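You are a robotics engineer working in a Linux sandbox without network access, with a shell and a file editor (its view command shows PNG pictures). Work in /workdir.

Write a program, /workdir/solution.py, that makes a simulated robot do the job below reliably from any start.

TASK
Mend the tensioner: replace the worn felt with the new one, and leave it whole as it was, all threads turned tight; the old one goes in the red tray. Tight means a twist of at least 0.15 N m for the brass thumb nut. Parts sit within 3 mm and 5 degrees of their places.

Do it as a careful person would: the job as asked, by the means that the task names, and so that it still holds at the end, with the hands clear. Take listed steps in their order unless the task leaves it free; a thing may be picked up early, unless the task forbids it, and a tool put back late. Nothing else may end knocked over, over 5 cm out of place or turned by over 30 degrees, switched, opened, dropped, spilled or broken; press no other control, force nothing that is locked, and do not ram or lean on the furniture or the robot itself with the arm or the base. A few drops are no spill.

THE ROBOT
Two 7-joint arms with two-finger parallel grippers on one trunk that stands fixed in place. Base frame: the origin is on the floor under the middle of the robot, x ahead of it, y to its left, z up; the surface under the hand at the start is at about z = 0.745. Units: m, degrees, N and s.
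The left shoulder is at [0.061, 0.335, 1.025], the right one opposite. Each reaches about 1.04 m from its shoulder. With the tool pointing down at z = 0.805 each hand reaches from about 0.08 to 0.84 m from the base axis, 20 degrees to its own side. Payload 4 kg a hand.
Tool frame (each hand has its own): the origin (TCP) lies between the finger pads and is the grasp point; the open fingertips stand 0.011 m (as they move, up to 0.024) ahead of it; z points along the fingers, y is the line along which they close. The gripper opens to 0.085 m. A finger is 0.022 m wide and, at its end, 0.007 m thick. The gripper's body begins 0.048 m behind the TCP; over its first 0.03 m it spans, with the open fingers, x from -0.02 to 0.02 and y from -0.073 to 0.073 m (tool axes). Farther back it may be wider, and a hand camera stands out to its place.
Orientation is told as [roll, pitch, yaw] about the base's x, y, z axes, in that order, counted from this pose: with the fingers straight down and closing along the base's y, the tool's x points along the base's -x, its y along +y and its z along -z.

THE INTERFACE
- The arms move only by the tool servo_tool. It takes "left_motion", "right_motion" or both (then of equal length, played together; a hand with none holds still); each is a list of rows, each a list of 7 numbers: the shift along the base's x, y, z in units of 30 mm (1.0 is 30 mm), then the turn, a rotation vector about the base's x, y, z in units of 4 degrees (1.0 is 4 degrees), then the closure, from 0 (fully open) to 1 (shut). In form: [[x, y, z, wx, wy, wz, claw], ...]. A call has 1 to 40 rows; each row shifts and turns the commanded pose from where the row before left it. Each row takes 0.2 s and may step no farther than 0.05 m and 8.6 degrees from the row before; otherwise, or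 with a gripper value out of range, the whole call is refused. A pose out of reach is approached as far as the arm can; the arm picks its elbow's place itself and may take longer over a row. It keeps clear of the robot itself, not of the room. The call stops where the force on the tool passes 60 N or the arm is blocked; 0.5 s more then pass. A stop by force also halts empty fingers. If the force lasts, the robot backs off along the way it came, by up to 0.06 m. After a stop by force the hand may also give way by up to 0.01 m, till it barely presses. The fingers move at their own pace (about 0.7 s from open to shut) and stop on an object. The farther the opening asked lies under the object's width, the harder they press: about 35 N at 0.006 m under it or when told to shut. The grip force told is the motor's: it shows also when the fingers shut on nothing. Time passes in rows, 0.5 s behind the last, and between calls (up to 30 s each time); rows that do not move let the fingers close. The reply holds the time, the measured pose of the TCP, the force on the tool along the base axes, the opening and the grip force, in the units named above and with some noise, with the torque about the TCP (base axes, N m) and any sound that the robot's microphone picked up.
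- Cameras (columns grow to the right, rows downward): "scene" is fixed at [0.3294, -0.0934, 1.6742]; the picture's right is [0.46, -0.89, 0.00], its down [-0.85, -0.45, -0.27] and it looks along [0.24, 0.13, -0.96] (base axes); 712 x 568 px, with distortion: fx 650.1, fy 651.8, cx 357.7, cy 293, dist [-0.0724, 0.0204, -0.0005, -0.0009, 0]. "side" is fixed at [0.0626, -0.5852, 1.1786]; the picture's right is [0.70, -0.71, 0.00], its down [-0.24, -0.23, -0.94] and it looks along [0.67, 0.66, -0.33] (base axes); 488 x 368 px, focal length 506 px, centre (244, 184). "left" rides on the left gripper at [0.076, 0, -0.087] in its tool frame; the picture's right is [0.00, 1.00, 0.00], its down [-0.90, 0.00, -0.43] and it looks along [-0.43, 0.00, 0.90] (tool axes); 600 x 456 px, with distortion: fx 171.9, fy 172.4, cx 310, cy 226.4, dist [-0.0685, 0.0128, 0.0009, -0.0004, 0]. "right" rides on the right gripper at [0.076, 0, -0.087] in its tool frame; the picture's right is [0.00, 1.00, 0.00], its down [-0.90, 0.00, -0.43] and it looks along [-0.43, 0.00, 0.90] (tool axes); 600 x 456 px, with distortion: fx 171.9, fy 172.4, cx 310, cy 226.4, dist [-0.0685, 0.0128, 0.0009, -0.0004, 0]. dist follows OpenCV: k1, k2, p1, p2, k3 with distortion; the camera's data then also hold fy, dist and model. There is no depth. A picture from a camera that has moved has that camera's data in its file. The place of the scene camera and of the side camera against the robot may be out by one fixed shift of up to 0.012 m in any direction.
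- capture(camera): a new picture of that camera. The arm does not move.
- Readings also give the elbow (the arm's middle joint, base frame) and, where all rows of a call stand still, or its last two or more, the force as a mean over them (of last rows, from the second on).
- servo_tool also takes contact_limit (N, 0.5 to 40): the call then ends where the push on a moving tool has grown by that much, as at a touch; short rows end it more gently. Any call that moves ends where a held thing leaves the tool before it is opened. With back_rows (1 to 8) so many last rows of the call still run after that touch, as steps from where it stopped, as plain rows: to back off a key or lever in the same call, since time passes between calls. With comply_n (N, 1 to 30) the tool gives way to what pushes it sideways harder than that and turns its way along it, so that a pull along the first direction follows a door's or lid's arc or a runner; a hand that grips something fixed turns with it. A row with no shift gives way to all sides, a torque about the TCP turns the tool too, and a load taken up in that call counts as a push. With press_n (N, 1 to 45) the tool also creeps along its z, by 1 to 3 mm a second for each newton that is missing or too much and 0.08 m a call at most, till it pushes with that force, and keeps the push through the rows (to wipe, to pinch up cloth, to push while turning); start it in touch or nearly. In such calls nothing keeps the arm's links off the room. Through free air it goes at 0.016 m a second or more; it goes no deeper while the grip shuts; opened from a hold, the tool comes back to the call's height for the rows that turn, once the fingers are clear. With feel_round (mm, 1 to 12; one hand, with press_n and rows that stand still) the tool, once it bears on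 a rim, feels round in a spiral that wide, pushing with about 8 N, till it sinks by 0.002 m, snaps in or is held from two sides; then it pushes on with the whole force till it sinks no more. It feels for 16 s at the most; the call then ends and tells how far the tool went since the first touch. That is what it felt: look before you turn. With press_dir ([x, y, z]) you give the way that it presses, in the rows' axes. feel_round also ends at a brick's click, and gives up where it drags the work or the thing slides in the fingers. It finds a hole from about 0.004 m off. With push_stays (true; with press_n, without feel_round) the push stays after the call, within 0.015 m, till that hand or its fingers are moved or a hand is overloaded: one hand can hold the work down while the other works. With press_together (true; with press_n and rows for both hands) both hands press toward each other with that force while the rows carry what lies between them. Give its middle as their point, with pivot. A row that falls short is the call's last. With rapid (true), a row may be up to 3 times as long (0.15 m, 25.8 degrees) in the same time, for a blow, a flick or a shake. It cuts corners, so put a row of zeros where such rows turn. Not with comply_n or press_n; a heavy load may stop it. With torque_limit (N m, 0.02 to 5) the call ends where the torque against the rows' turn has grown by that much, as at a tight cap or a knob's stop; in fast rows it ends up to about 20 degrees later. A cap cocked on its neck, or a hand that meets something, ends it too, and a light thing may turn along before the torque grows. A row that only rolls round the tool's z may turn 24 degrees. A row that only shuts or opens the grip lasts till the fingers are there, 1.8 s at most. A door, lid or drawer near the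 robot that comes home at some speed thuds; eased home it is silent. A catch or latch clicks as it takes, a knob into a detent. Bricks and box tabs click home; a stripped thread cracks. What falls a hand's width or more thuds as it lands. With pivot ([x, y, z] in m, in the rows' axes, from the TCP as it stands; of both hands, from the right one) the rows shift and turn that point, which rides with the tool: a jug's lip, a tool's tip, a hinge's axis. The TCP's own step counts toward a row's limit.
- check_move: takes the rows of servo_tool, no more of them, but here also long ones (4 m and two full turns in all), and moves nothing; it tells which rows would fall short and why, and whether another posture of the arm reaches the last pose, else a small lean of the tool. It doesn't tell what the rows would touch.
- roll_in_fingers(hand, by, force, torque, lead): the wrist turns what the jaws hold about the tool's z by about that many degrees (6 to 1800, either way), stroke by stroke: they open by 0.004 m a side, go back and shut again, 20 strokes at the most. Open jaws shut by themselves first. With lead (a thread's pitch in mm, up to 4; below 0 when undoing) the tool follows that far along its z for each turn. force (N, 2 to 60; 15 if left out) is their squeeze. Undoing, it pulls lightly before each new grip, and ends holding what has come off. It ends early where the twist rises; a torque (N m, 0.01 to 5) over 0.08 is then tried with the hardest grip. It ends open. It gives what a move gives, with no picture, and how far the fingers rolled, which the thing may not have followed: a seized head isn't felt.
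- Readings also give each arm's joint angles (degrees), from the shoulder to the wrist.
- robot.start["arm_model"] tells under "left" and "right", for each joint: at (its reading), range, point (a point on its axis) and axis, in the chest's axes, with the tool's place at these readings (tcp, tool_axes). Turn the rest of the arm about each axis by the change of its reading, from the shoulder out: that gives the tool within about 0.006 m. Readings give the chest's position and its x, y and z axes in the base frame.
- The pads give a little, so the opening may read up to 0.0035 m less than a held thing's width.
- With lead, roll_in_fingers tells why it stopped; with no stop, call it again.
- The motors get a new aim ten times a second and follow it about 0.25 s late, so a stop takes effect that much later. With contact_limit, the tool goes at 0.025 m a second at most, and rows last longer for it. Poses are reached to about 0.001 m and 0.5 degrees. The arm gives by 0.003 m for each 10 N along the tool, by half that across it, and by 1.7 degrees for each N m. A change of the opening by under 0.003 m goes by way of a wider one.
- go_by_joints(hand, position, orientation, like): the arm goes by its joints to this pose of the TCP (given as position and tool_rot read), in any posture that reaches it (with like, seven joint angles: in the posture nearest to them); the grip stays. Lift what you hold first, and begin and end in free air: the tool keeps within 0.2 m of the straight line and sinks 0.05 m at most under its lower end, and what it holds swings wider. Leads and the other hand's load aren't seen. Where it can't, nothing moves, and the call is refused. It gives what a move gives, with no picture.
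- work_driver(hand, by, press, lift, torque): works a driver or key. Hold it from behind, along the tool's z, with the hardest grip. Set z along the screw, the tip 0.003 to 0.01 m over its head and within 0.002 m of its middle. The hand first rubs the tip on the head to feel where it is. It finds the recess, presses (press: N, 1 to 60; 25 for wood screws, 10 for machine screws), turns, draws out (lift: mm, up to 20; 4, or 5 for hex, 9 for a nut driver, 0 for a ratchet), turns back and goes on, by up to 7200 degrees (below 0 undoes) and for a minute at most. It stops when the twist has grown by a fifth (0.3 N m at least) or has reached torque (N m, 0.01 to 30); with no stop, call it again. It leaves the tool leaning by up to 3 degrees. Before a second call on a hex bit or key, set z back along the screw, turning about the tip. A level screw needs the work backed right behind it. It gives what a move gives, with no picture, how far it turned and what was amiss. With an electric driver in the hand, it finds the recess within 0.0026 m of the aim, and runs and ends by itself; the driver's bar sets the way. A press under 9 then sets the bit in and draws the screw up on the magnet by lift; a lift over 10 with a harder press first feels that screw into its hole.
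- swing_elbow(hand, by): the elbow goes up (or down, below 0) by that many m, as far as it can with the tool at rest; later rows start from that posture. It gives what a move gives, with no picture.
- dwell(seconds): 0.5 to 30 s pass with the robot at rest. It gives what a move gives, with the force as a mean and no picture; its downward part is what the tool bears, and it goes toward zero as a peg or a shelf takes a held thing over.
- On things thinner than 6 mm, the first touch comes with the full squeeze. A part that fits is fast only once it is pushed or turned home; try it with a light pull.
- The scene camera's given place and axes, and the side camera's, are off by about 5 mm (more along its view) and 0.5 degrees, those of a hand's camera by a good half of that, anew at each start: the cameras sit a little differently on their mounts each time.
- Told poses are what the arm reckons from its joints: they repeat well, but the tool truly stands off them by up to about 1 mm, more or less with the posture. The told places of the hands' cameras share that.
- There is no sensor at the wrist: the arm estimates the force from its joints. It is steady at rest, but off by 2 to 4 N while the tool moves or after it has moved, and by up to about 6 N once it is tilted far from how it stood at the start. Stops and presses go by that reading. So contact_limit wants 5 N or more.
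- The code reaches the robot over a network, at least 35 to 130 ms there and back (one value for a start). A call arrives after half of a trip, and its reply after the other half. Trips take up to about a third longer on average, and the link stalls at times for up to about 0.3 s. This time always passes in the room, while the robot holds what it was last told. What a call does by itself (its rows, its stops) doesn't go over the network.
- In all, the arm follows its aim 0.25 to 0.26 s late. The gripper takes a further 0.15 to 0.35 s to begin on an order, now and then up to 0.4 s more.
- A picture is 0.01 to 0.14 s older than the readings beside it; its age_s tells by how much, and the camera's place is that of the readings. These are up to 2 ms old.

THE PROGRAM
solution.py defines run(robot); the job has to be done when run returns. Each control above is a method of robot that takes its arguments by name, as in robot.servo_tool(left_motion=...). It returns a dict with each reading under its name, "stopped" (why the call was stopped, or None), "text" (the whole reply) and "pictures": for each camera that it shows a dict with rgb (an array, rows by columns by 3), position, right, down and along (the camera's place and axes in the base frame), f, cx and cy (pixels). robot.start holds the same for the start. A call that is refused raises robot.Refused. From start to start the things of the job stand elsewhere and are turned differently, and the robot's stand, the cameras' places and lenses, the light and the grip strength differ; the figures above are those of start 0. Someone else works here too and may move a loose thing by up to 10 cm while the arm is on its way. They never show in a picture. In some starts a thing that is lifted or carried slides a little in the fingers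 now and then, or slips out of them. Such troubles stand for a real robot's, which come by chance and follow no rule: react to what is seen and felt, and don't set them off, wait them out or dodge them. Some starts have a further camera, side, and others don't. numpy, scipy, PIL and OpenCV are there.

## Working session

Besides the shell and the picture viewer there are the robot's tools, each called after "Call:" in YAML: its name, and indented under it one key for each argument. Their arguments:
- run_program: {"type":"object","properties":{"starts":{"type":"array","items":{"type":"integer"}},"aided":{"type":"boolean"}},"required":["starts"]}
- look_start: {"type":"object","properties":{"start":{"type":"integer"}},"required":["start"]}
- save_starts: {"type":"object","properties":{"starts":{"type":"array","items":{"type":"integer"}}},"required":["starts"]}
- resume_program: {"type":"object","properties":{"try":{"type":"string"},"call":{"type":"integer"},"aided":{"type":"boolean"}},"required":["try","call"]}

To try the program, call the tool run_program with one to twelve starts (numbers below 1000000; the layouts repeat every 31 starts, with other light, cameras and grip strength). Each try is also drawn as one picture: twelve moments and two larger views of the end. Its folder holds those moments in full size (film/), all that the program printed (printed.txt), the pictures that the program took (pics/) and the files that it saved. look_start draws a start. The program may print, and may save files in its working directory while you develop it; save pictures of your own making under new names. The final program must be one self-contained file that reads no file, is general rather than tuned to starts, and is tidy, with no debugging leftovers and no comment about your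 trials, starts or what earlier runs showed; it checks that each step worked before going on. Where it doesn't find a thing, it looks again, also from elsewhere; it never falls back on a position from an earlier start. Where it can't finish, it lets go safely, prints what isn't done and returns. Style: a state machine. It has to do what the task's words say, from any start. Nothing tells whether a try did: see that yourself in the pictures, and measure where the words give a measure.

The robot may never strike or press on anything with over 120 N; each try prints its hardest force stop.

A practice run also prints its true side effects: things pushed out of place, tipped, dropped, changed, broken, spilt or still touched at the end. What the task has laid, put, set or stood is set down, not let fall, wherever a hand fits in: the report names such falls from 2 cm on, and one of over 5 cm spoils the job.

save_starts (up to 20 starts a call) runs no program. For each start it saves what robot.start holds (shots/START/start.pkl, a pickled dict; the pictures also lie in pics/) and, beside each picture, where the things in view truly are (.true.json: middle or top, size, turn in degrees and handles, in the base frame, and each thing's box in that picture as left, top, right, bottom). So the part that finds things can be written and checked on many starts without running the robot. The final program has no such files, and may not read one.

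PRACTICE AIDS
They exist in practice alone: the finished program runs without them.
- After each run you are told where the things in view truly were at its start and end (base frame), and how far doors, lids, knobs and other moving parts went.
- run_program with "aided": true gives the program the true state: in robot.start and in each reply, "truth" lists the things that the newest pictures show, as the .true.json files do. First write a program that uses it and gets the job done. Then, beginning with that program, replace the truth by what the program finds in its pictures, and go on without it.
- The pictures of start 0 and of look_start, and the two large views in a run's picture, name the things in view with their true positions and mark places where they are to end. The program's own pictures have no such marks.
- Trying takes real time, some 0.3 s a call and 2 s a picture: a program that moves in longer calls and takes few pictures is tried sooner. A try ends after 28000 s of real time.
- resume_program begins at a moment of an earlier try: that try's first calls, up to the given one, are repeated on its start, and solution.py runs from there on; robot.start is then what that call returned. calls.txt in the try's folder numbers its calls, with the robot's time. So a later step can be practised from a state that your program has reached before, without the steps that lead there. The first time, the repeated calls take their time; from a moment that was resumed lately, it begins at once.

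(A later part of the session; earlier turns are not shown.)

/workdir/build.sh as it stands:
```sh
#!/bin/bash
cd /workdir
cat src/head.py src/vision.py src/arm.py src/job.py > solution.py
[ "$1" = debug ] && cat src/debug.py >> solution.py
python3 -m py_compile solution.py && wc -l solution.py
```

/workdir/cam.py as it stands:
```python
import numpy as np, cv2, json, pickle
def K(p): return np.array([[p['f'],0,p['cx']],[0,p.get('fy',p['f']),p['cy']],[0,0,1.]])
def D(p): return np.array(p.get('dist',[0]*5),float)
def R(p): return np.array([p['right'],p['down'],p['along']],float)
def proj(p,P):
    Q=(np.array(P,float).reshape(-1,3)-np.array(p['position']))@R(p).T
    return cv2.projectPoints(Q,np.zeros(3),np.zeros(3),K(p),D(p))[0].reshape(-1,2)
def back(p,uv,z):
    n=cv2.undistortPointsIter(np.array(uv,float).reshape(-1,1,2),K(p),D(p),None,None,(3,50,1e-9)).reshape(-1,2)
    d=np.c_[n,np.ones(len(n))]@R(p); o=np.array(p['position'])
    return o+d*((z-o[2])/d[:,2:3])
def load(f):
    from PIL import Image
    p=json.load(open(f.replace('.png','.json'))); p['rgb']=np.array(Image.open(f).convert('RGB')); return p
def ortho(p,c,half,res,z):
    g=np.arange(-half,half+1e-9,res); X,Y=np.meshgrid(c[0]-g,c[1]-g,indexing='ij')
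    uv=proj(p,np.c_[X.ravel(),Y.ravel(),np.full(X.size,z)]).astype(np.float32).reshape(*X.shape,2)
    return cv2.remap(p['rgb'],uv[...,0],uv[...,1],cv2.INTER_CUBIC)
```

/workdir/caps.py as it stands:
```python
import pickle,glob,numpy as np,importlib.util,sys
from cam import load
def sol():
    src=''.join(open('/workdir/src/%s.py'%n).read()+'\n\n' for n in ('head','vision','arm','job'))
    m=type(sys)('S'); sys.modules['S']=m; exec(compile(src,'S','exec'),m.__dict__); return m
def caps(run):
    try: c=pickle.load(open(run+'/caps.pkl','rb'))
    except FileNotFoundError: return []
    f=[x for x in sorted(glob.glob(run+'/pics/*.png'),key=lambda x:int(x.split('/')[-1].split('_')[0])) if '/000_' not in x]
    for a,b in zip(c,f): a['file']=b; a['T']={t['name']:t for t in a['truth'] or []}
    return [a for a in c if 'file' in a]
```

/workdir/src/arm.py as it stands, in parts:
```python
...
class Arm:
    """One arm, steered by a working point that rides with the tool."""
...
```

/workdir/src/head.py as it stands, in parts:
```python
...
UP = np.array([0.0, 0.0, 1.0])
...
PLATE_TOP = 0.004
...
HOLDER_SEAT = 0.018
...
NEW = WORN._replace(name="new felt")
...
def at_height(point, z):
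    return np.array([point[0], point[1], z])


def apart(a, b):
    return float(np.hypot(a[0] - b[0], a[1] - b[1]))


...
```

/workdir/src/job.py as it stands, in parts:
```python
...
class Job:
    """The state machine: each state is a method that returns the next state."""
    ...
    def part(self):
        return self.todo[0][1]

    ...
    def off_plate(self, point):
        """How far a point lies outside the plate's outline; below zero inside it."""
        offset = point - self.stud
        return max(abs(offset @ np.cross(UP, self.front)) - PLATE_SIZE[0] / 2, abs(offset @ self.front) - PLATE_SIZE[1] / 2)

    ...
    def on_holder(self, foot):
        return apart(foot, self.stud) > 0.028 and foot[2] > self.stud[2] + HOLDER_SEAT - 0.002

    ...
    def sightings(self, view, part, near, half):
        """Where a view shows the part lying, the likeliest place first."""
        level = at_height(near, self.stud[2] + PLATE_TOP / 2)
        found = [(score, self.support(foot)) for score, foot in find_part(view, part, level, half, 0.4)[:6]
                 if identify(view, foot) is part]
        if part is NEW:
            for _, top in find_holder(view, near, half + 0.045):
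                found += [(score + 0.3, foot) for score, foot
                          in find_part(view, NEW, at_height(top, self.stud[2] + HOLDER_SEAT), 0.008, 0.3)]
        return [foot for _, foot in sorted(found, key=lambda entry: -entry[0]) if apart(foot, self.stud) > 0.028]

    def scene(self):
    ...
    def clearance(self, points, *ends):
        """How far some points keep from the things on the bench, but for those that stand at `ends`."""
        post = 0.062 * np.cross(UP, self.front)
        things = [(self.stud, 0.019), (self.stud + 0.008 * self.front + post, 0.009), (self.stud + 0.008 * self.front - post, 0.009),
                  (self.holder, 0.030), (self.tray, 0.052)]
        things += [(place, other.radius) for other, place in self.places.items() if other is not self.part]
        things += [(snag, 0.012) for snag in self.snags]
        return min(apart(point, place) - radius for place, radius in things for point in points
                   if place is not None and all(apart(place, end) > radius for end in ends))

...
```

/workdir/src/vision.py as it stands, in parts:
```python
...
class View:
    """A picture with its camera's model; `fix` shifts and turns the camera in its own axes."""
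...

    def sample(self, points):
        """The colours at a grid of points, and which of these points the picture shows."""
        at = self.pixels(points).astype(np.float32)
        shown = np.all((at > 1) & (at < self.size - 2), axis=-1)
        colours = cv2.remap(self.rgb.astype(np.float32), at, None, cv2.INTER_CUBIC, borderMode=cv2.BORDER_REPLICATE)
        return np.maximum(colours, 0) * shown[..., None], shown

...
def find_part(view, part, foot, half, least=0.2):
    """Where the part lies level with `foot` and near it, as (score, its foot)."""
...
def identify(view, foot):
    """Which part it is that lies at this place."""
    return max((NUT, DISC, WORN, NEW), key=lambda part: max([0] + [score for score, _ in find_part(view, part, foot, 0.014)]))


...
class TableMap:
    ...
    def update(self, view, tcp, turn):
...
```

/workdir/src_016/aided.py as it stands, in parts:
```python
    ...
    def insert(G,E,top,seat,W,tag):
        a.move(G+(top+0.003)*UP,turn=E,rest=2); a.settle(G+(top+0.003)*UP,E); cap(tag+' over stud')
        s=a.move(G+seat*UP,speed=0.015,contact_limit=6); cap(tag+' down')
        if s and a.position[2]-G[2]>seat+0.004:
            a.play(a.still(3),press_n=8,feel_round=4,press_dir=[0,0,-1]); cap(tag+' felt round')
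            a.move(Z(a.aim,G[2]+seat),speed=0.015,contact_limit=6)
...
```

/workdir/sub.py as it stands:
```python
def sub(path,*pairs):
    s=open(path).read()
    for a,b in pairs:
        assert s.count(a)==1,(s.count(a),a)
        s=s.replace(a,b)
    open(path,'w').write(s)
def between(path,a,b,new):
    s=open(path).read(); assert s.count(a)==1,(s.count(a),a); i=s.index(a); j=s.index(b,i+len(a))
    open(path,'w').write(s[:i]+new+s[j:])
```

```bash
cd /workdir && cat > /tmp/e.py <<'EOF'
import sys; sys.path.insert(0,'/workdir')
from sub import *
sub('src/job.py',
('''        return apart(foot, self.stud) > 0.028 and foot[2] > self.stud[2] + HOLDER_SEAT - 0.002''',
 '''        return self.off_plate(foot) > 0 and foot[2] > self.stud[2] + HOLDER_SEAT - 0.002'''),
('''                 if identify(view, foot) is part]
''','''                 if apart(foot, self.stud) > 0.014 and identify(view, foot) is part]
'''),
('''                found += [(score + 0.3, foot) for score, foot
                          in find_part(view, NEW, at_height(top, self.stud[2] + HOLDER_SEAT), 0.008, 0.3)]
        return [foot for _, foot in sorted(found, key=lambda entry: -entry[0]) if apart(foot, self.stud) > 0.028]
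''','''                seen = find_part(view, NEW, at_height(top, self.stud[2] + HOLDER_SEAT), 0.008, 0.3)
                found += [(score + 0.3, foot) for score, foot in seen if self.on_holder(foot)]
        return [foot for _, foot in sorted(found, key=lambda entry: -entry[0])]
'''),
('all(apart(place, end) > radius for end in ends))','all(apart(place, end) > 0.7 * radius for end in ends))'),
)
EOF
python3 /tmp/e.py
cat > v/t9.py <<'EOF'
# false sightings near the stud, over all hand/scene pictures
import sys; sys.path.insert(0,'/workdir')
from caps import *
from multiprocessing import Pool
S=sol()
N={S.NUT:'brass thumb nut',S.DISC:'sprung pressure disc',S.WORN:'worn felt',S.NEW:'new felt'}
def one(run):
  out=[]; last={}; n=0
  for a in caps(run):
    last.update(a['T'])
    if a['held'] or a['stud'] is None or a['state'] in('survey','overview'): continue
    v=S.View(load(a['file']),a['fix'] if a['cam']!='scene' else np.zeros(6)); level=a['stud']+0.002*S.UP; n+=1
    for p in N:
      for s,f in S.find_part(v,p,level,0.04,0.4):
        t=last.get(N[p])
        if S.apart(f,level)>0.010 and (not t or S.apart(f,t['centre'])>0.008) and S.identify(v,f) is p:
          out.append('%s %s %s s%.2f d%.3f true d %.3f'%(a['file'][5:],a['state'],p.name,s,S.apart(f,level),S.apart(t['centre'],level) if t else -1))
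  return out,n
with Pool(8) as P:
  R=P.map(one,sys.argv[1:])
for o,n in R:
  for l in o: print(l)
print(sum(n for o,n in R))
EOF
nproc; time python3 v/t9.py runs/019_* runs/020_* | tail -50
```

```text
2
019_start76/pics/164_left.png find new felt s0.53 d0.018 true d 0.001
020_start105/pics/008_left.png calibrate thumb nut s0.80 d0.019 true d 0.003
020_start105/pics/011_left.png calibrate thumb nut s0.68 d0.016 true d 0.001
020_start105/pics/013_left.png calibrate thumb nut s0.66 d0.016 true d 0.001
020_start105/pics/161_left.png find new felt s0.59 d0.013 true d 0.001
020_start121/pics/008_right.png calibrate thumb nut s0.61 d0.018 true d 0.003
020_start121/pics/011_right.png calibrate thumb nut s0.68 d0.017 true d 0.002
020_start121/pics/013_right.png calibrate thumb nut s0.62 d0.017 true d 0.001
020_start121/pics/158_right.png find new felt s0.66 d0.014 true d 0.001
020_start62/pics/008_left.png calibrate thumb nut s0.66 d0.019 true d 0.002
020_start62/pics/011_left.png calibrate thumb nut s0.58 d0.020 true d 0.002
020_start62/pics/013_left.png calibrate thumb nut s0.52 d0.018 true d 0.000
020_start62/pics/199_left.png find new felt s0.47 d0.016 true d 0.000
020_start65/pics/008_left.png calibrate thumb nut s0.75 d0.018 true d 0.004
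020_start65/pics/011_left.png calibrate thumb nut s0.64 d0.019 true d 0.004
020_start65/pics/013_left.png calibrate thumb nut s0.56 d0.018 true d 0.001
020_start65/pics/028_left.png calibrate thumb nut s0.42 d0.026 true d 0.001
020_start66/pics/009_left.png calibrate thumb nut s0.84 d0.019 true d 0.005
020_start66/pics/011_left.png calibrate thumb nut s0.78 d0.017 true d 0.001
020_start66/pics/013_left.png calibrate thumb nut s0.69 d0.016 true d 0.001
020_start66/pics/025_left.png calibrate thumb nut s0.42 d0.024 true d 0.001
020_start66/pics/168_left.png find new felt s0.49 d0.013 true d 0.001
020_start68/pics/011_right.png calibrate thumb nut s0.47 d0.016 true d 0.002
020_start68/pics/178_right.png find new felt s0.60 d0.015 true d 0.001
020_start70/pics/008_left.png calibrate thumb nut s0.77 d0.018 true d 0.003
020_start70/pics/011_left.png calibrate thumb nut s0.67 d0.017 true d 0.002
020_start70/pics/013_left.png calibrate thumb nut s0.61 d0.016 true d 0.001
020_start70/pics/164_left.png find new felt s0.40 d0.015 true d 0.001
020_start74/pics/009_left.png calibrate thumb nut s0.61 d0.016 true d 0.003
020_start74/pics/011_left.png calibrate thumb nut s0.55 d0.014 true d 0.004
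020_start74/pics/013_left.png calibrate thumb nut s0.50 d0.017 true d 0.000
020_start87/pics/008_left.png calibrate thumb nut s0.64 d0.016 true d 0.001
020_start87/pics/011_left.png calibrate thumb nut s0.59 d0.016 true d 0.003
020_start87/pics/013_left.png calibrate thumb nut s0.48 d0.018 true d 0.001
020_start87/pics/150_left.png find new felt s0.42 d0.010 true d 0.213
020_start88/pics/008_left.png calibrate thumb nut s0.74 d0.018 true d 0.008
020_start88/pics/011_left.png calibrate thumb nut s0.66 d0.016 true d 0.008
020_start88/pics/013_left.png calibrate thumb nut s0.80 d0.016 true d 0.001
020_start88/pics/025_left.png calibrate thumb nut s0.44 d0.026 true d 0.001
020_start88/pics/149_left.png check_tray new felt s0.42 d0.011 true d 0.257
020_start90/pics/008_right.png calibrate thumb nut s0.68 d0.017 true d 0.004
020_start90/pics/011_right.png calibrate thumb nut s0.68 d0.016 true d 0.003
020_start90/pics/013_right.png calibrate thumb nut s0.71 d0.018 true d 0.001
020_start90/pics/025_right.png calibrate worn felt s0.45 d0.012 true d 0.001
020_start90/pics/158_right.png find new felt s0.69 d0.014 true d 0.001
020_start99/pics/008_right.png calibrate thumb nut s0.67 d0.019 true d 0.004
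020_start99/pics/011_right.png calibrate thumb nut s0.56 d0.015 true d 0.003
020_start99/pics/013_right.png calibrate thumb nut s0.61 d0.016 true d 0.000
020_start99/pics/158_right.png find new felt s0.66 d0.015 true d 0.001
291
real	0m14.352s
user	0m26.361s
sys	0m0.350s
```

```bash
cd /workdir && cat > v/t9.py <<'EOF'
# sightings near the stud, against the seated hypothesis
import sys; sys.path.insert(0,'/workdir')
from caps import *
from multiprocessing import Pool
S=sol()
N={S.NUT:'brass thumb nut',S.DISC:'sprung pressure disc',S.WORN:'worn felt',S.NEW:'new felt'}
def one(run):
  out=[]; last={}; n=0
  for a in caps(run):
    last.update(a['T'])
    if a['held'] or a['stud'] is None or a['state'] in('survey','overview'): continue
    v=S.View(load(a['file']),a['fix'] if a['cam']!='scene' else np.zeros(6)); level=a['stud']+0.002*S.UP; n+=1
    for p in N:
      t=last.get(N[p])
      if not t: continue
      on=S.apart(t['centre'],level)<0.009
      seat=max([0]+[s for s,_ in S.find_part(v,p,a['stud']+p.seat*S.UP,0.004,0.05)])
      near=[(s,f) for s,f in S.find_part(v,p,level,0.03,0.4) if S.apart(f,level)>0.014 and S.identify(v,f) is p]
      if near or (not on and seat>0.35): out.append((p.name,on,round(float(seat),2),[(round(float(s),2),round(S.apart(f,level),3)) for s,f in near],a['file'][5:],a['state']))
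  return out,n
with Pool(2) as P:
  R=P.map(one,sys.argv[1:])
L=sorted(l for o,n in R for l in o)
import itertools
for k,g in itertools.groupby(L,key=lambda l:l[:2]):
  g=list(g); print(k,len(g))
  if k[1]: g=sorted(g,key=lambda l:l[2]/l[3][0][0])[:6]
  for l in g[-14:]: print('   ',l[2:])
EOF
time python3 v/t9.py runs/015_* runs/016_* runs/019_* runs/020_* runs/021_* | tail -70
```

```text
('new felt', False) 40
    (0.52, [], '020_start65/pics/179_left.png', 'find')
    (0.52, [], '020_start65/pics/186_left.png', 'find')
    (0.52, [], '020_start65/pics/232_left.png', 'find')
    (0.53, [], '020_start65/pics/193_left.png', 'find')
    (0.54, [], '020_start65/pics/226_left.png', 'find')
    (0.54, [], '021_start65/pics/145_left.png', 'find')
    (0.55, [], '020_start62/pics/155_left.png', 'find')
    (0.55, [], '020_start62/pics/166_left.png', 'find')
    (0.55, [], '020_start65/pics/200_left.png', 'find')
    (0.55, [], '021_start65/pics/143_left.png', 'slipped')
    (0.57, [], '015_start28/pics/132_right.png', 'check_tray')
    (0.6, [], '020_start62/pics/143_left.png', 'slipped')
    (0.62, [], '021_start65/pics/159_left.png', 'find')
    (0.69, [], '020_start62/pics/169_left.png', 'find')
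('new felt', True) 33
    (0.37, [(0.41, 0.016)], '019_start50/pics/164_left.png', 'find')
    (0.42, [(0.46, 0.016)], '016_start20/pics/217_left.png', 'find')
    (0.46, [(0.49, 0.015)], '019_start27/pics/166_left.png', 'find')
    (0.49, [(0.51, 0.015)], '015_start13/pics/160_left.png', 'find')
    (0.51, [(0.53, 0.018)], '019_start76/pics/164_left.png', 'find')
    (0.45, [(0.46, 0.016)], '016_start17/pics/159_left.png', 'find')
('pressure disc', False) 5
    (0.36, [], '020_start65/pics/200_left.png', 'find')
    (0.42, [], '019_start64/pics/174_left.png', 'slipped')
    (0.42, [], '020_start74/pics/173_left.png', 'find')
    (0.44, [], '020_start62/pics/166_left.png', 'find')
    (0.52, [], '020_start62/pics/169_left.png', 'find')
('thumb nut', True) 153
    (0.0, [(0.41, 0.017)], '016_start17/pics/011_left.png', 'calibrate')
    (0.0, [(0.44, 0.02)], '015_start8/pics/011_left.png', 'calibrate')
    (0.0, [(0.45, 0.015)], '015_start10/pics/011_left.png', 'calibrate')
    (0.0, [(0.55, 0.014)], '020_start74/pics/011_left.png', 'calibrate')
    (0.0, [(0.58, 0.024)], '019_start23/pics/011_left.png', 'calibrate')
    (0.0, [(0.59, 0.016)], '020_start87/pics/011_left.png', 'calibrate')
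('worn felt', True) 1
    (0.77, [(0.71, 0.014)], '019_start23/pics/145_left.png', 'slipped')
real	0m33.750s
user	0m58.586s
sys	0m0.351s
```

```bash
cd /workdir && cat > /tmp/e.py <<'EOF'
import sys; sys.path.insert(0,'/workdir')
from sub import *
sub('src/job.py',
('''        """Where a view shows the part lying, the likeliest place first."""
        level = at_height(near, self.stud[2] + PLATE_TOP / 2)
''','''        """Where a view shows the part lying off the stud, the likeliest place first."""
        level = at_height(near, self.stud[2] + PLATE_TOP / 2)
        in_line = view.behind(self.seat(part) + part.height * UP, level[2] + part.height)
'''),
('''                 if apart(foot, self.stud) > 0.014 and identify(view, foot) is part]
''','''                 if apart(foot, self.stud) > 0.014 and apart(foot, in_line) > 0.008 and identify(view, foot) is part]
'''),
)
sub('src/vision.py',
('''    def sample(self, points):
''','''    def behind(self, point, z):
        """Where the line of sight through a point reaches the height `z`."""
        ray = point - self.origin
        return self.origin + ray * (z - self.origin[2]) / ray[2]

    def sample(self, points):
'''))
EOF
python3 /tmp/e.py
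cat > v/t9.py <<'EOF'
import sys; sys.path.insert(0,'/workdir')
from caps import *
from multiprocessing import Pool
S=sol()
N={S.NUT:'brass thumb nut',S.DISC:'sprung pressure disc',S.WORN:'worn felt',S.NEW:'new felt'}
def one(run):
  out=[]; last={}; n=0
  for a in caps(run):
    last.update(a['T'])
    if a['held'] or a['stud'] is None or a['state'] in('survey','overview','calibrate'): continue
    v=S.View(load(a['file']),a['fix'] if a['cam']!='scene' else np.zeros(6)); level=a['stud']+0.002*S.UP; n+=1
    j=S.Job.__new__(S.Job); j.stud=a['stud']; j.front=a['front']; j.tray=None
    for p in N:
      t=last.get(N[p])
      if not t: continue
      for f in j.sightings(v,p,level,0.03):
        out.append((p.name,round(S.apart(f,level),3),round(S.apart(f,t['centre']),3),a['file'][5:],a['state']))
  return out,n
with Pool(2) as P:
  R=P.map(one,sys.argv[1:])
for l in sorted(l for o,n in R for l in o): print(l)
EOF
time python3 v/t9.py runs/015_* runs/016_* runs/019_* runs/020_* runs/021_* | tail -50
```

```text
('new felt', 0.016, 0.003, '021_start65/pics/185_left.png', 'slipped')
('new felt', 0.017, 0.293, '015_start12/pics/141_left.png', 'grip')
('new felt', 0.021, 0.008, '021_start65/pics/230_left.png', 'find')
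('new felt', 0.022, 0.007, '021_start65/pics/201_left.png', 'find')
('new felt', 0.025, 0.003, '021_start65/pics/204_left.png', 'find')
('new felt', 0.025, 0.003, '021_start65/pics/217_left.png', 'find')
('new felt', 0.025, 0.006, '021_start65/pics/225_left.png', 'find')
('new felt', 0.026, 0.003, '021_start65/pics/193_left.png', 'find')
('new felt', 0.026, 0.003, '021_start65/pics/197_left.png', 'find')
('new felt', 0.026, 0.003, '021_start65/pics/208_left.png', 'find')
('new felt', 0.028, 0.006, '021_start65/pics/210_left.png', 'find')
('new felt', 0.029, 0.004, '021_start65/pics/213_left.png', 'find')
real	0m12.861s
user	0m23.469s
sys	0m0.196s
```

```bash
cd /workdir && python3 resume.py runs/020_start65 4 slipped 'self.places.update({NUT:np.array([0.631,0.059,0.745]),DISC:np.array([0.632,0.134,0.745]),WORN:np.array([0.669,-0.165,0.749])})'
```

```text
1247 solution.py
```

Call:
resume_program:
  try: "021_start65"
  call: 151
  aided: true

```text
start 65: the program ran to its end; ended at 336 s after 37 calls; force stops 0; side effects: turns tester was pushed out of place; picture: runs/022_start65/film.png
truly, at the start (base frame, m): new felt middle [0.698, 0.235, 0.766], turned -61.0 degrees; sprung pressure disc middle [0.72, 0.06, 0.772], turned -90.0 degrees; brass thumb nut middle [0.72, 0.06, 0.786], turned -90.0 degrees; worn felt middle [0.72, 0.06, 0.762], turned -90.0 degrees; scrap dish top [0.67, -0.17, 0.749], turned -90.0 degrees; red tray middle [0.67, -0.17, 0.755], turned -90.0 degrees; felt holder middle [0.698, 0.235, 0.759], turned -61.0 degrees; coil turns tester middle [0.665, -0.393, 0.802], turned 0.0 degrees
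truly, at the end (base frame, m): new felt middle [0.698, 0.235, 0.766], turned -61.0 degrees; sprung pressure disc middle [0.632, 0.134, 0.753], turned -87.0 degrees; brass thumb nut middle [0.631, 0.059, 0.751], turned 25.0 degrees; worn felt middle [0.673, -0.179, 0.752], turned -114.0 degrees; scrap dish top [0.681, -0.173, 0.749], turned -90.0 degrees; red tray middle [0.681, -0.173, 0.755], turned -90.0 degrees; coil turns tester middle [0.686, -0.463, 0.802], turned 14.0 degrees; tensioner leaflet middle [0.91, 0.05, 0.878], turned -97.0 degrees; felt holder middle [0.698, 0.235, 0.759], turned -61.0 degrees
truly, parts that move: blue test button slides from 0 (shut) to 3 (open) mm: -0 at the start, -0 to -0 on the way, -0 at the end; tester power slider slides from 0 (shut) to 18 (open) mm: 0 at the start, 0 to 0 on the way, 0 at the end
the new felt slipped out; trying again
Stopped: the new felt is not to be found. Not done: fit the new felt; fit the pressure disc; put the thumb nut on; turn the thumb nut tight.
left 4 setbacks 1
```

```bash
cd /workdir && cat runs/022_start65/log.txt | cut -c1-220 | head -70; sed -n 105,153p runs/022_start65/calls.txt | tr '\n' ';'
```

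```text
START new [0.698, 0.235, 0.766] t0 disc [0.632, 0.134, 0.753] t0 nut [0.631, 0.059, 0.751] t0 y25 worn [0.673, -0.179, 0.752] t0 tray [0.681, -0.173, 0.755] t0 hold [0.698, 0.235, 0.759] t0
== survey thumb nut
== slipped new felt
1 296.9 servo 1  p [0.6705, -0.1228, 0.8303] r [-0.3, -14.7, -61.9] F [-1.7, 2.6, 0.1] g 0.0463 0.0 el 0.05 q7 -133.9 
2 CAP left
  -> sightings [] point [0.6734, -0.1285, 0.8058]
PRINT the new felt slipped out; trying again
== find new felt
  -> free_pose [-92.0399, 21.0] point [0.6734, -0.1285, 0.8058]
3 299.0 servo 6  p [0.673, -0.1196, 0.8336] r [0.2, -21.3, -92.4] F [-0.9, 0.6, -1.5] g 0.0463 0.0 el 0.09 q7 -101.6 
4 CAP left
  -> sightings [] point [0.6727, -0.1282, 0.8067]
5 CAP scene
  -> sightings [] point [0.6727, -0.1282, 0.8067]
6 301.4 servo 6  p [0.6414, -0.1249, 0.9135] r [0.0, -12.1, -63.7] F [-2.1, 2.6, -1.6] g 0.0853 0.1 el 0.05 q7 -137.8 
7 302.4 servo 2  p [0.6415, -0.1247, 0.9131] r [0.0, -12.1, -63.8] F [-2.3, 2.4, -1.9] g 0.0853 0.1 el 0.05 q7 -137.7 
8 CAP left
9 CAP scene
10 303.7 servo 2  p [0.6415, -0.1247, 0.9133] r [0.0, -12.1, -63.7] F [-2.6, 2.6, -1.7] g 0.0853 0.0 el 0.05 q7 -137.7 
  -> sightings [] point [0.6434, -0.1284, 0.8854]
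  -> sightings [] point [0.6434, -0.1284, 0.8854]
11 305.2 servo 2  p [0.6427, -0.125, 0.9119] r [0.0, -12.1, -63.8] F [-2.1, 1.2, -0.6] g 0.0853 0.0 el 0.05 q7 -137.9 
12 306.9 servo 5  p [0.645, -0.0298, 0.9137] r [0.1, -0.4, -57.2] F [-0.8, 1.2, -0.3] g 0.0853 0.0 el 0.07 q7 -141.0 
13 CAP left
14 CAP scene
15 308.8 servo 5  p [0.6416, -0.1243, 0.9127] r [-0.1, -12.0, -63.6] F [-0.5, 2.0, -1.3] g 0.0853 0.0 el 0.05 q7 -137.8 
  -> sightings [] point [0.6434, -0.128, 0.8847]
  -> sightings [] point [0.6434, -0.128, 0.8847]
16 310.3 servo 2  p [0.6416, -0.1245, 0.9129] r [-0.1, -12.0, -63.6] F [-0.3, 1.7, -1.2] g 0.0853 0.1 el 0.05 q7 -137.8 
17 311.9 servo 5  p [0.6404, -0.2197, 0.9111] r [-0.2, -24.3, -69.2] F [-0.9, 2.4, 0.0] g 0.0853 0.1 el 0.04 q7 -134.0 
18 CAP left
19 CAP scene
20 313.8 servo 5  p [0.6421, -0.1243, 0.9136] r [0.0, -12.4, -63.9] F [-1.3, 2.7, -0.3] g 0.0853 0.0 el 0.05 q7 -137.3 
  -> sightings [] point [0.644, -0.1282, 0.8857]
  -> sightings [] point [0.644, -0.1282, 0.8857]
21 315.3 servo 2  p [0.642, -0.1248, 0.9135] r [-0.1, -12.4, -63.9] F [-1.1, 2.3, -0.1] g 0.0853 0.0 el 0.06 q7 -137.3 
22 317.8 servo 9  p [0.5608, -0.3174, 0.9108] r [-0.1, -27.2, -78.0] F [-1.3, 2.0, -1.1] g 0.0853 0.1 el 0.01 q7 -134.8 
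23 CAP left
24 CAP scene
25 320.5 servo 9  p [0.6414, -0.124, 0.9125] r [-0.3, -12.1, -63.7] F [-1.1, 2.2, 0.6] g 0.0853 0.2 el 0.05 q7 -137.4 
  -> sightings [] point [0.6431, -0.1278, 0.8846]
  -> sightings [] point [0.6431, -0.1278, 0.8846]
26 322.0 servo 2  p [0.6419, -0.1249, 0.9128] r [-0.3, -12.1, -63.7] F [-0.4, 1.7, -0.8] g 0.0853 0.1 el 0.05 q7 -137.7 
27 323.6 servo 5  p [0.5444, -0.1299, 0.9135] r [0.1, -0.3, -68.7] F [-0.1, 0.5, -0.3] g 0.0853 0.1 el 0.02 q7 -138.1 
28 CAP left
29 CAP scene
30 325.6 servo 5  p [0.6417, -0.1247, 0.913] r [-0.2, -12.1, -63.6] F [-0.2, 1.7, -1.4] g 0.0853 0.0 el 0.05 q7 -137.8 
  -> sightings [] point [0.6435, -0.1285, 0.8851]
  -> sightings [] point [0.6435, -0.1285, 0.8851]
31 327.1 servo 2  p [0.6417, -0.1247, 0.913] r [-0.1, -12.1, -63.6] F [-0.2, 0.8, -1.7] g 0.0853 0.0 el 0.05 q7 -137.8 
32 329.5 servo 9  p [0.5643, 0.0699, 0.9135] r [-0.2, -0.1, -53.1] F [-0.9, 1.3, 0.0] g 0.0853 0.0 el 0.06 q7 -124.3 
33 CAP left
34 CAP scene
35 332.3 servo 9  p [0.642, -0.1246, 0.9121] r [-0.2, -12.1, -63.4] F [-1.9, 2.2, -0.7] g 0.0853 0.1 el 0.05 q7 -137.9 
  -> sightings [] point [0.6438, -0.1284, 0.8842]
  -> sightings [] point [0.6438, -0.1284, 0.8842]
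== let_go new felt
36 333.6 servo 1  p [0.6419, -0.1246, 0.9126] r [-0.2, -12.1, -63.4] F [-1.3, 1.6, -0.3] g 0.0853 0.0 el 0.05 q7 -137.8 
== withdraw new felt
37 335.5 servo 6  p [0.5413, -0.1246, 0.9433] r [-0.2, -12.2, -63.4] F [0.4, 2.2, -0.3] g 0.0853 0.0 el 0.03 q7 -132.2 
PRINT Stopped: the new felt is not to be found. Not done: fit the new felt; fit the pressure disc; put the thumb nut on; turn the thumb nut tight.
105 223.0 s servo_tool;106 224.1 s servo_tool;107 225.8 s servo_tool;108 227.5 s servo_tool;109 229.2 s servo_tool;110 232.1 s servo_tool;111 233.3 s servo_tool;112 235.1 s servo_tool;113 238.5 s servo_tool;114 239.8 s servo_tool;115 240.8 s servo_tool;116 240.9 s capture;117 243.0 s servo_tool;118 243.1 s capture;119 244.2 s servo_tool;120 247.1 s servo_tool;121 248.3 s servo_tool;122 248.5 s capture;123 250.7 s servo_tool;124 252.7 s servo_tool;125 255.5 s servo_tool;126 257.6 s servo_tool;127 258.8 s servo_tool;128 258.9 s capture;129 261.3 s servo_tool;130 261.4 s capture;131 262.7 s servo_tool;132 266.9 s servo_tool;133 268.1 s servo_tool;134 268.2 s capture;135 270.1 s servo_tool;136 272.7 s servo_tool;137 272.8 s capture;138 273.8 s servo_tool;139 276.3 s servo_tool;140 277.5 s servo_tool;141 278.9 s servo_tool;142 280.9 s servo_tool;143 281.1 s capture;144 285.2 s servo_tool;145 285.3 s capture;146 286.5 s servo_tool;147 289.1 s servo_tool;148 290.3 s servo_tool;149 291.7 s servo_tool;150 294.0 s servo_tool;151 295.6 s servo_tool;152 296.9 s servo_tool;153 297.0 s capture;
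```

View /workdir/runs/022_start65/film.png

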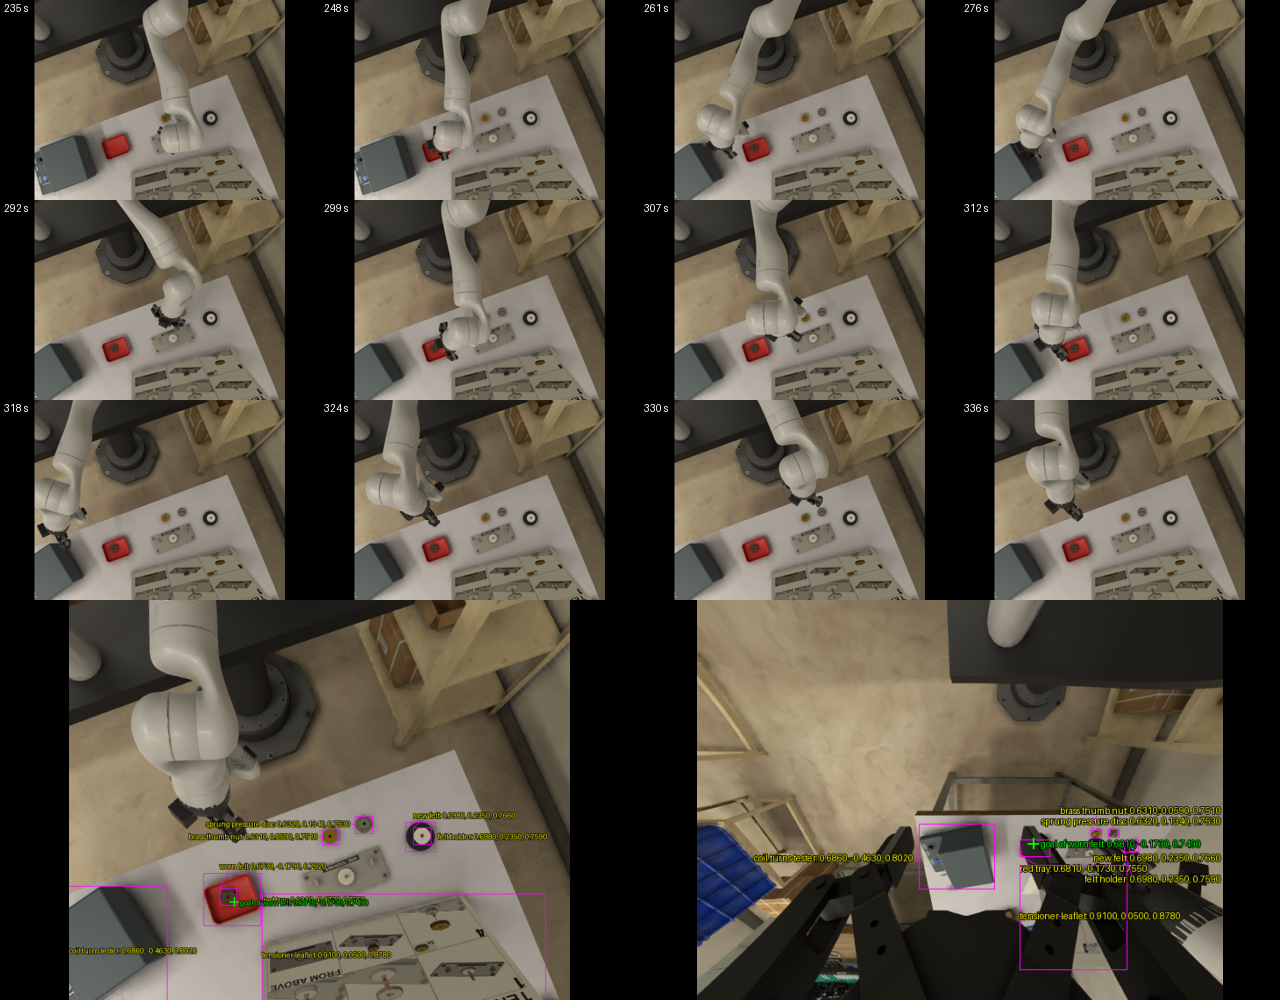

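```bash
cd /workdir && cat > src/stress.py <<'EOF'


# ======== practice only: lets go of carried parts to exercise the recovery
_play=Arm.play
_rng=np.random.default_rng(); _budget=[4]
def _play_drop(self, steps, **limits):
    level=sum(np.hypot(*s.shift[:2]) for s in steps)
    if self.held and not limits and level>0.03 and len(steps)>2 and _budget[0]>0 and _rng.random()<0.45:
        _budget[0]-=1
        k=int(_rng.integers(0,len(steps)-1)); held=self.held; self.held=None
        share=_rng.random()
        part=steps[k]._replace(shift=steps[k].shift*share,twist=steps[k].twist*share,opening=held+0.006)
        _play(self, steps[:k]+[part])
        self.aim,self.aim_turn=self.tcp,self.turn
        print('done INJECTED DROP')
        raise Slip
    return _play(self, steps, **limits)
Arm.play=_play_drop
EOF
cat > build.sh <<'EOF'
#!/bin/bash
cd /workdir
cat src/head.py src/vision.py src/arm.py src/job.py > solution.py
[ -n "$1" ] && cat src/debug.py >> solution.py
[ "$1" = stress ] && cat src/stress.py >> solution.py
python3 -m py_compile solution.py && wc -l solution.py
EOF
./build.sh stress; tail -c 300 src/head.py | cat -A | tail -4
```

```text
1265 solution.py
def ramp(value, low, high):$
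    return np.clip((value - low) / (high - low), 0.0, 1.0)$
$
$
```

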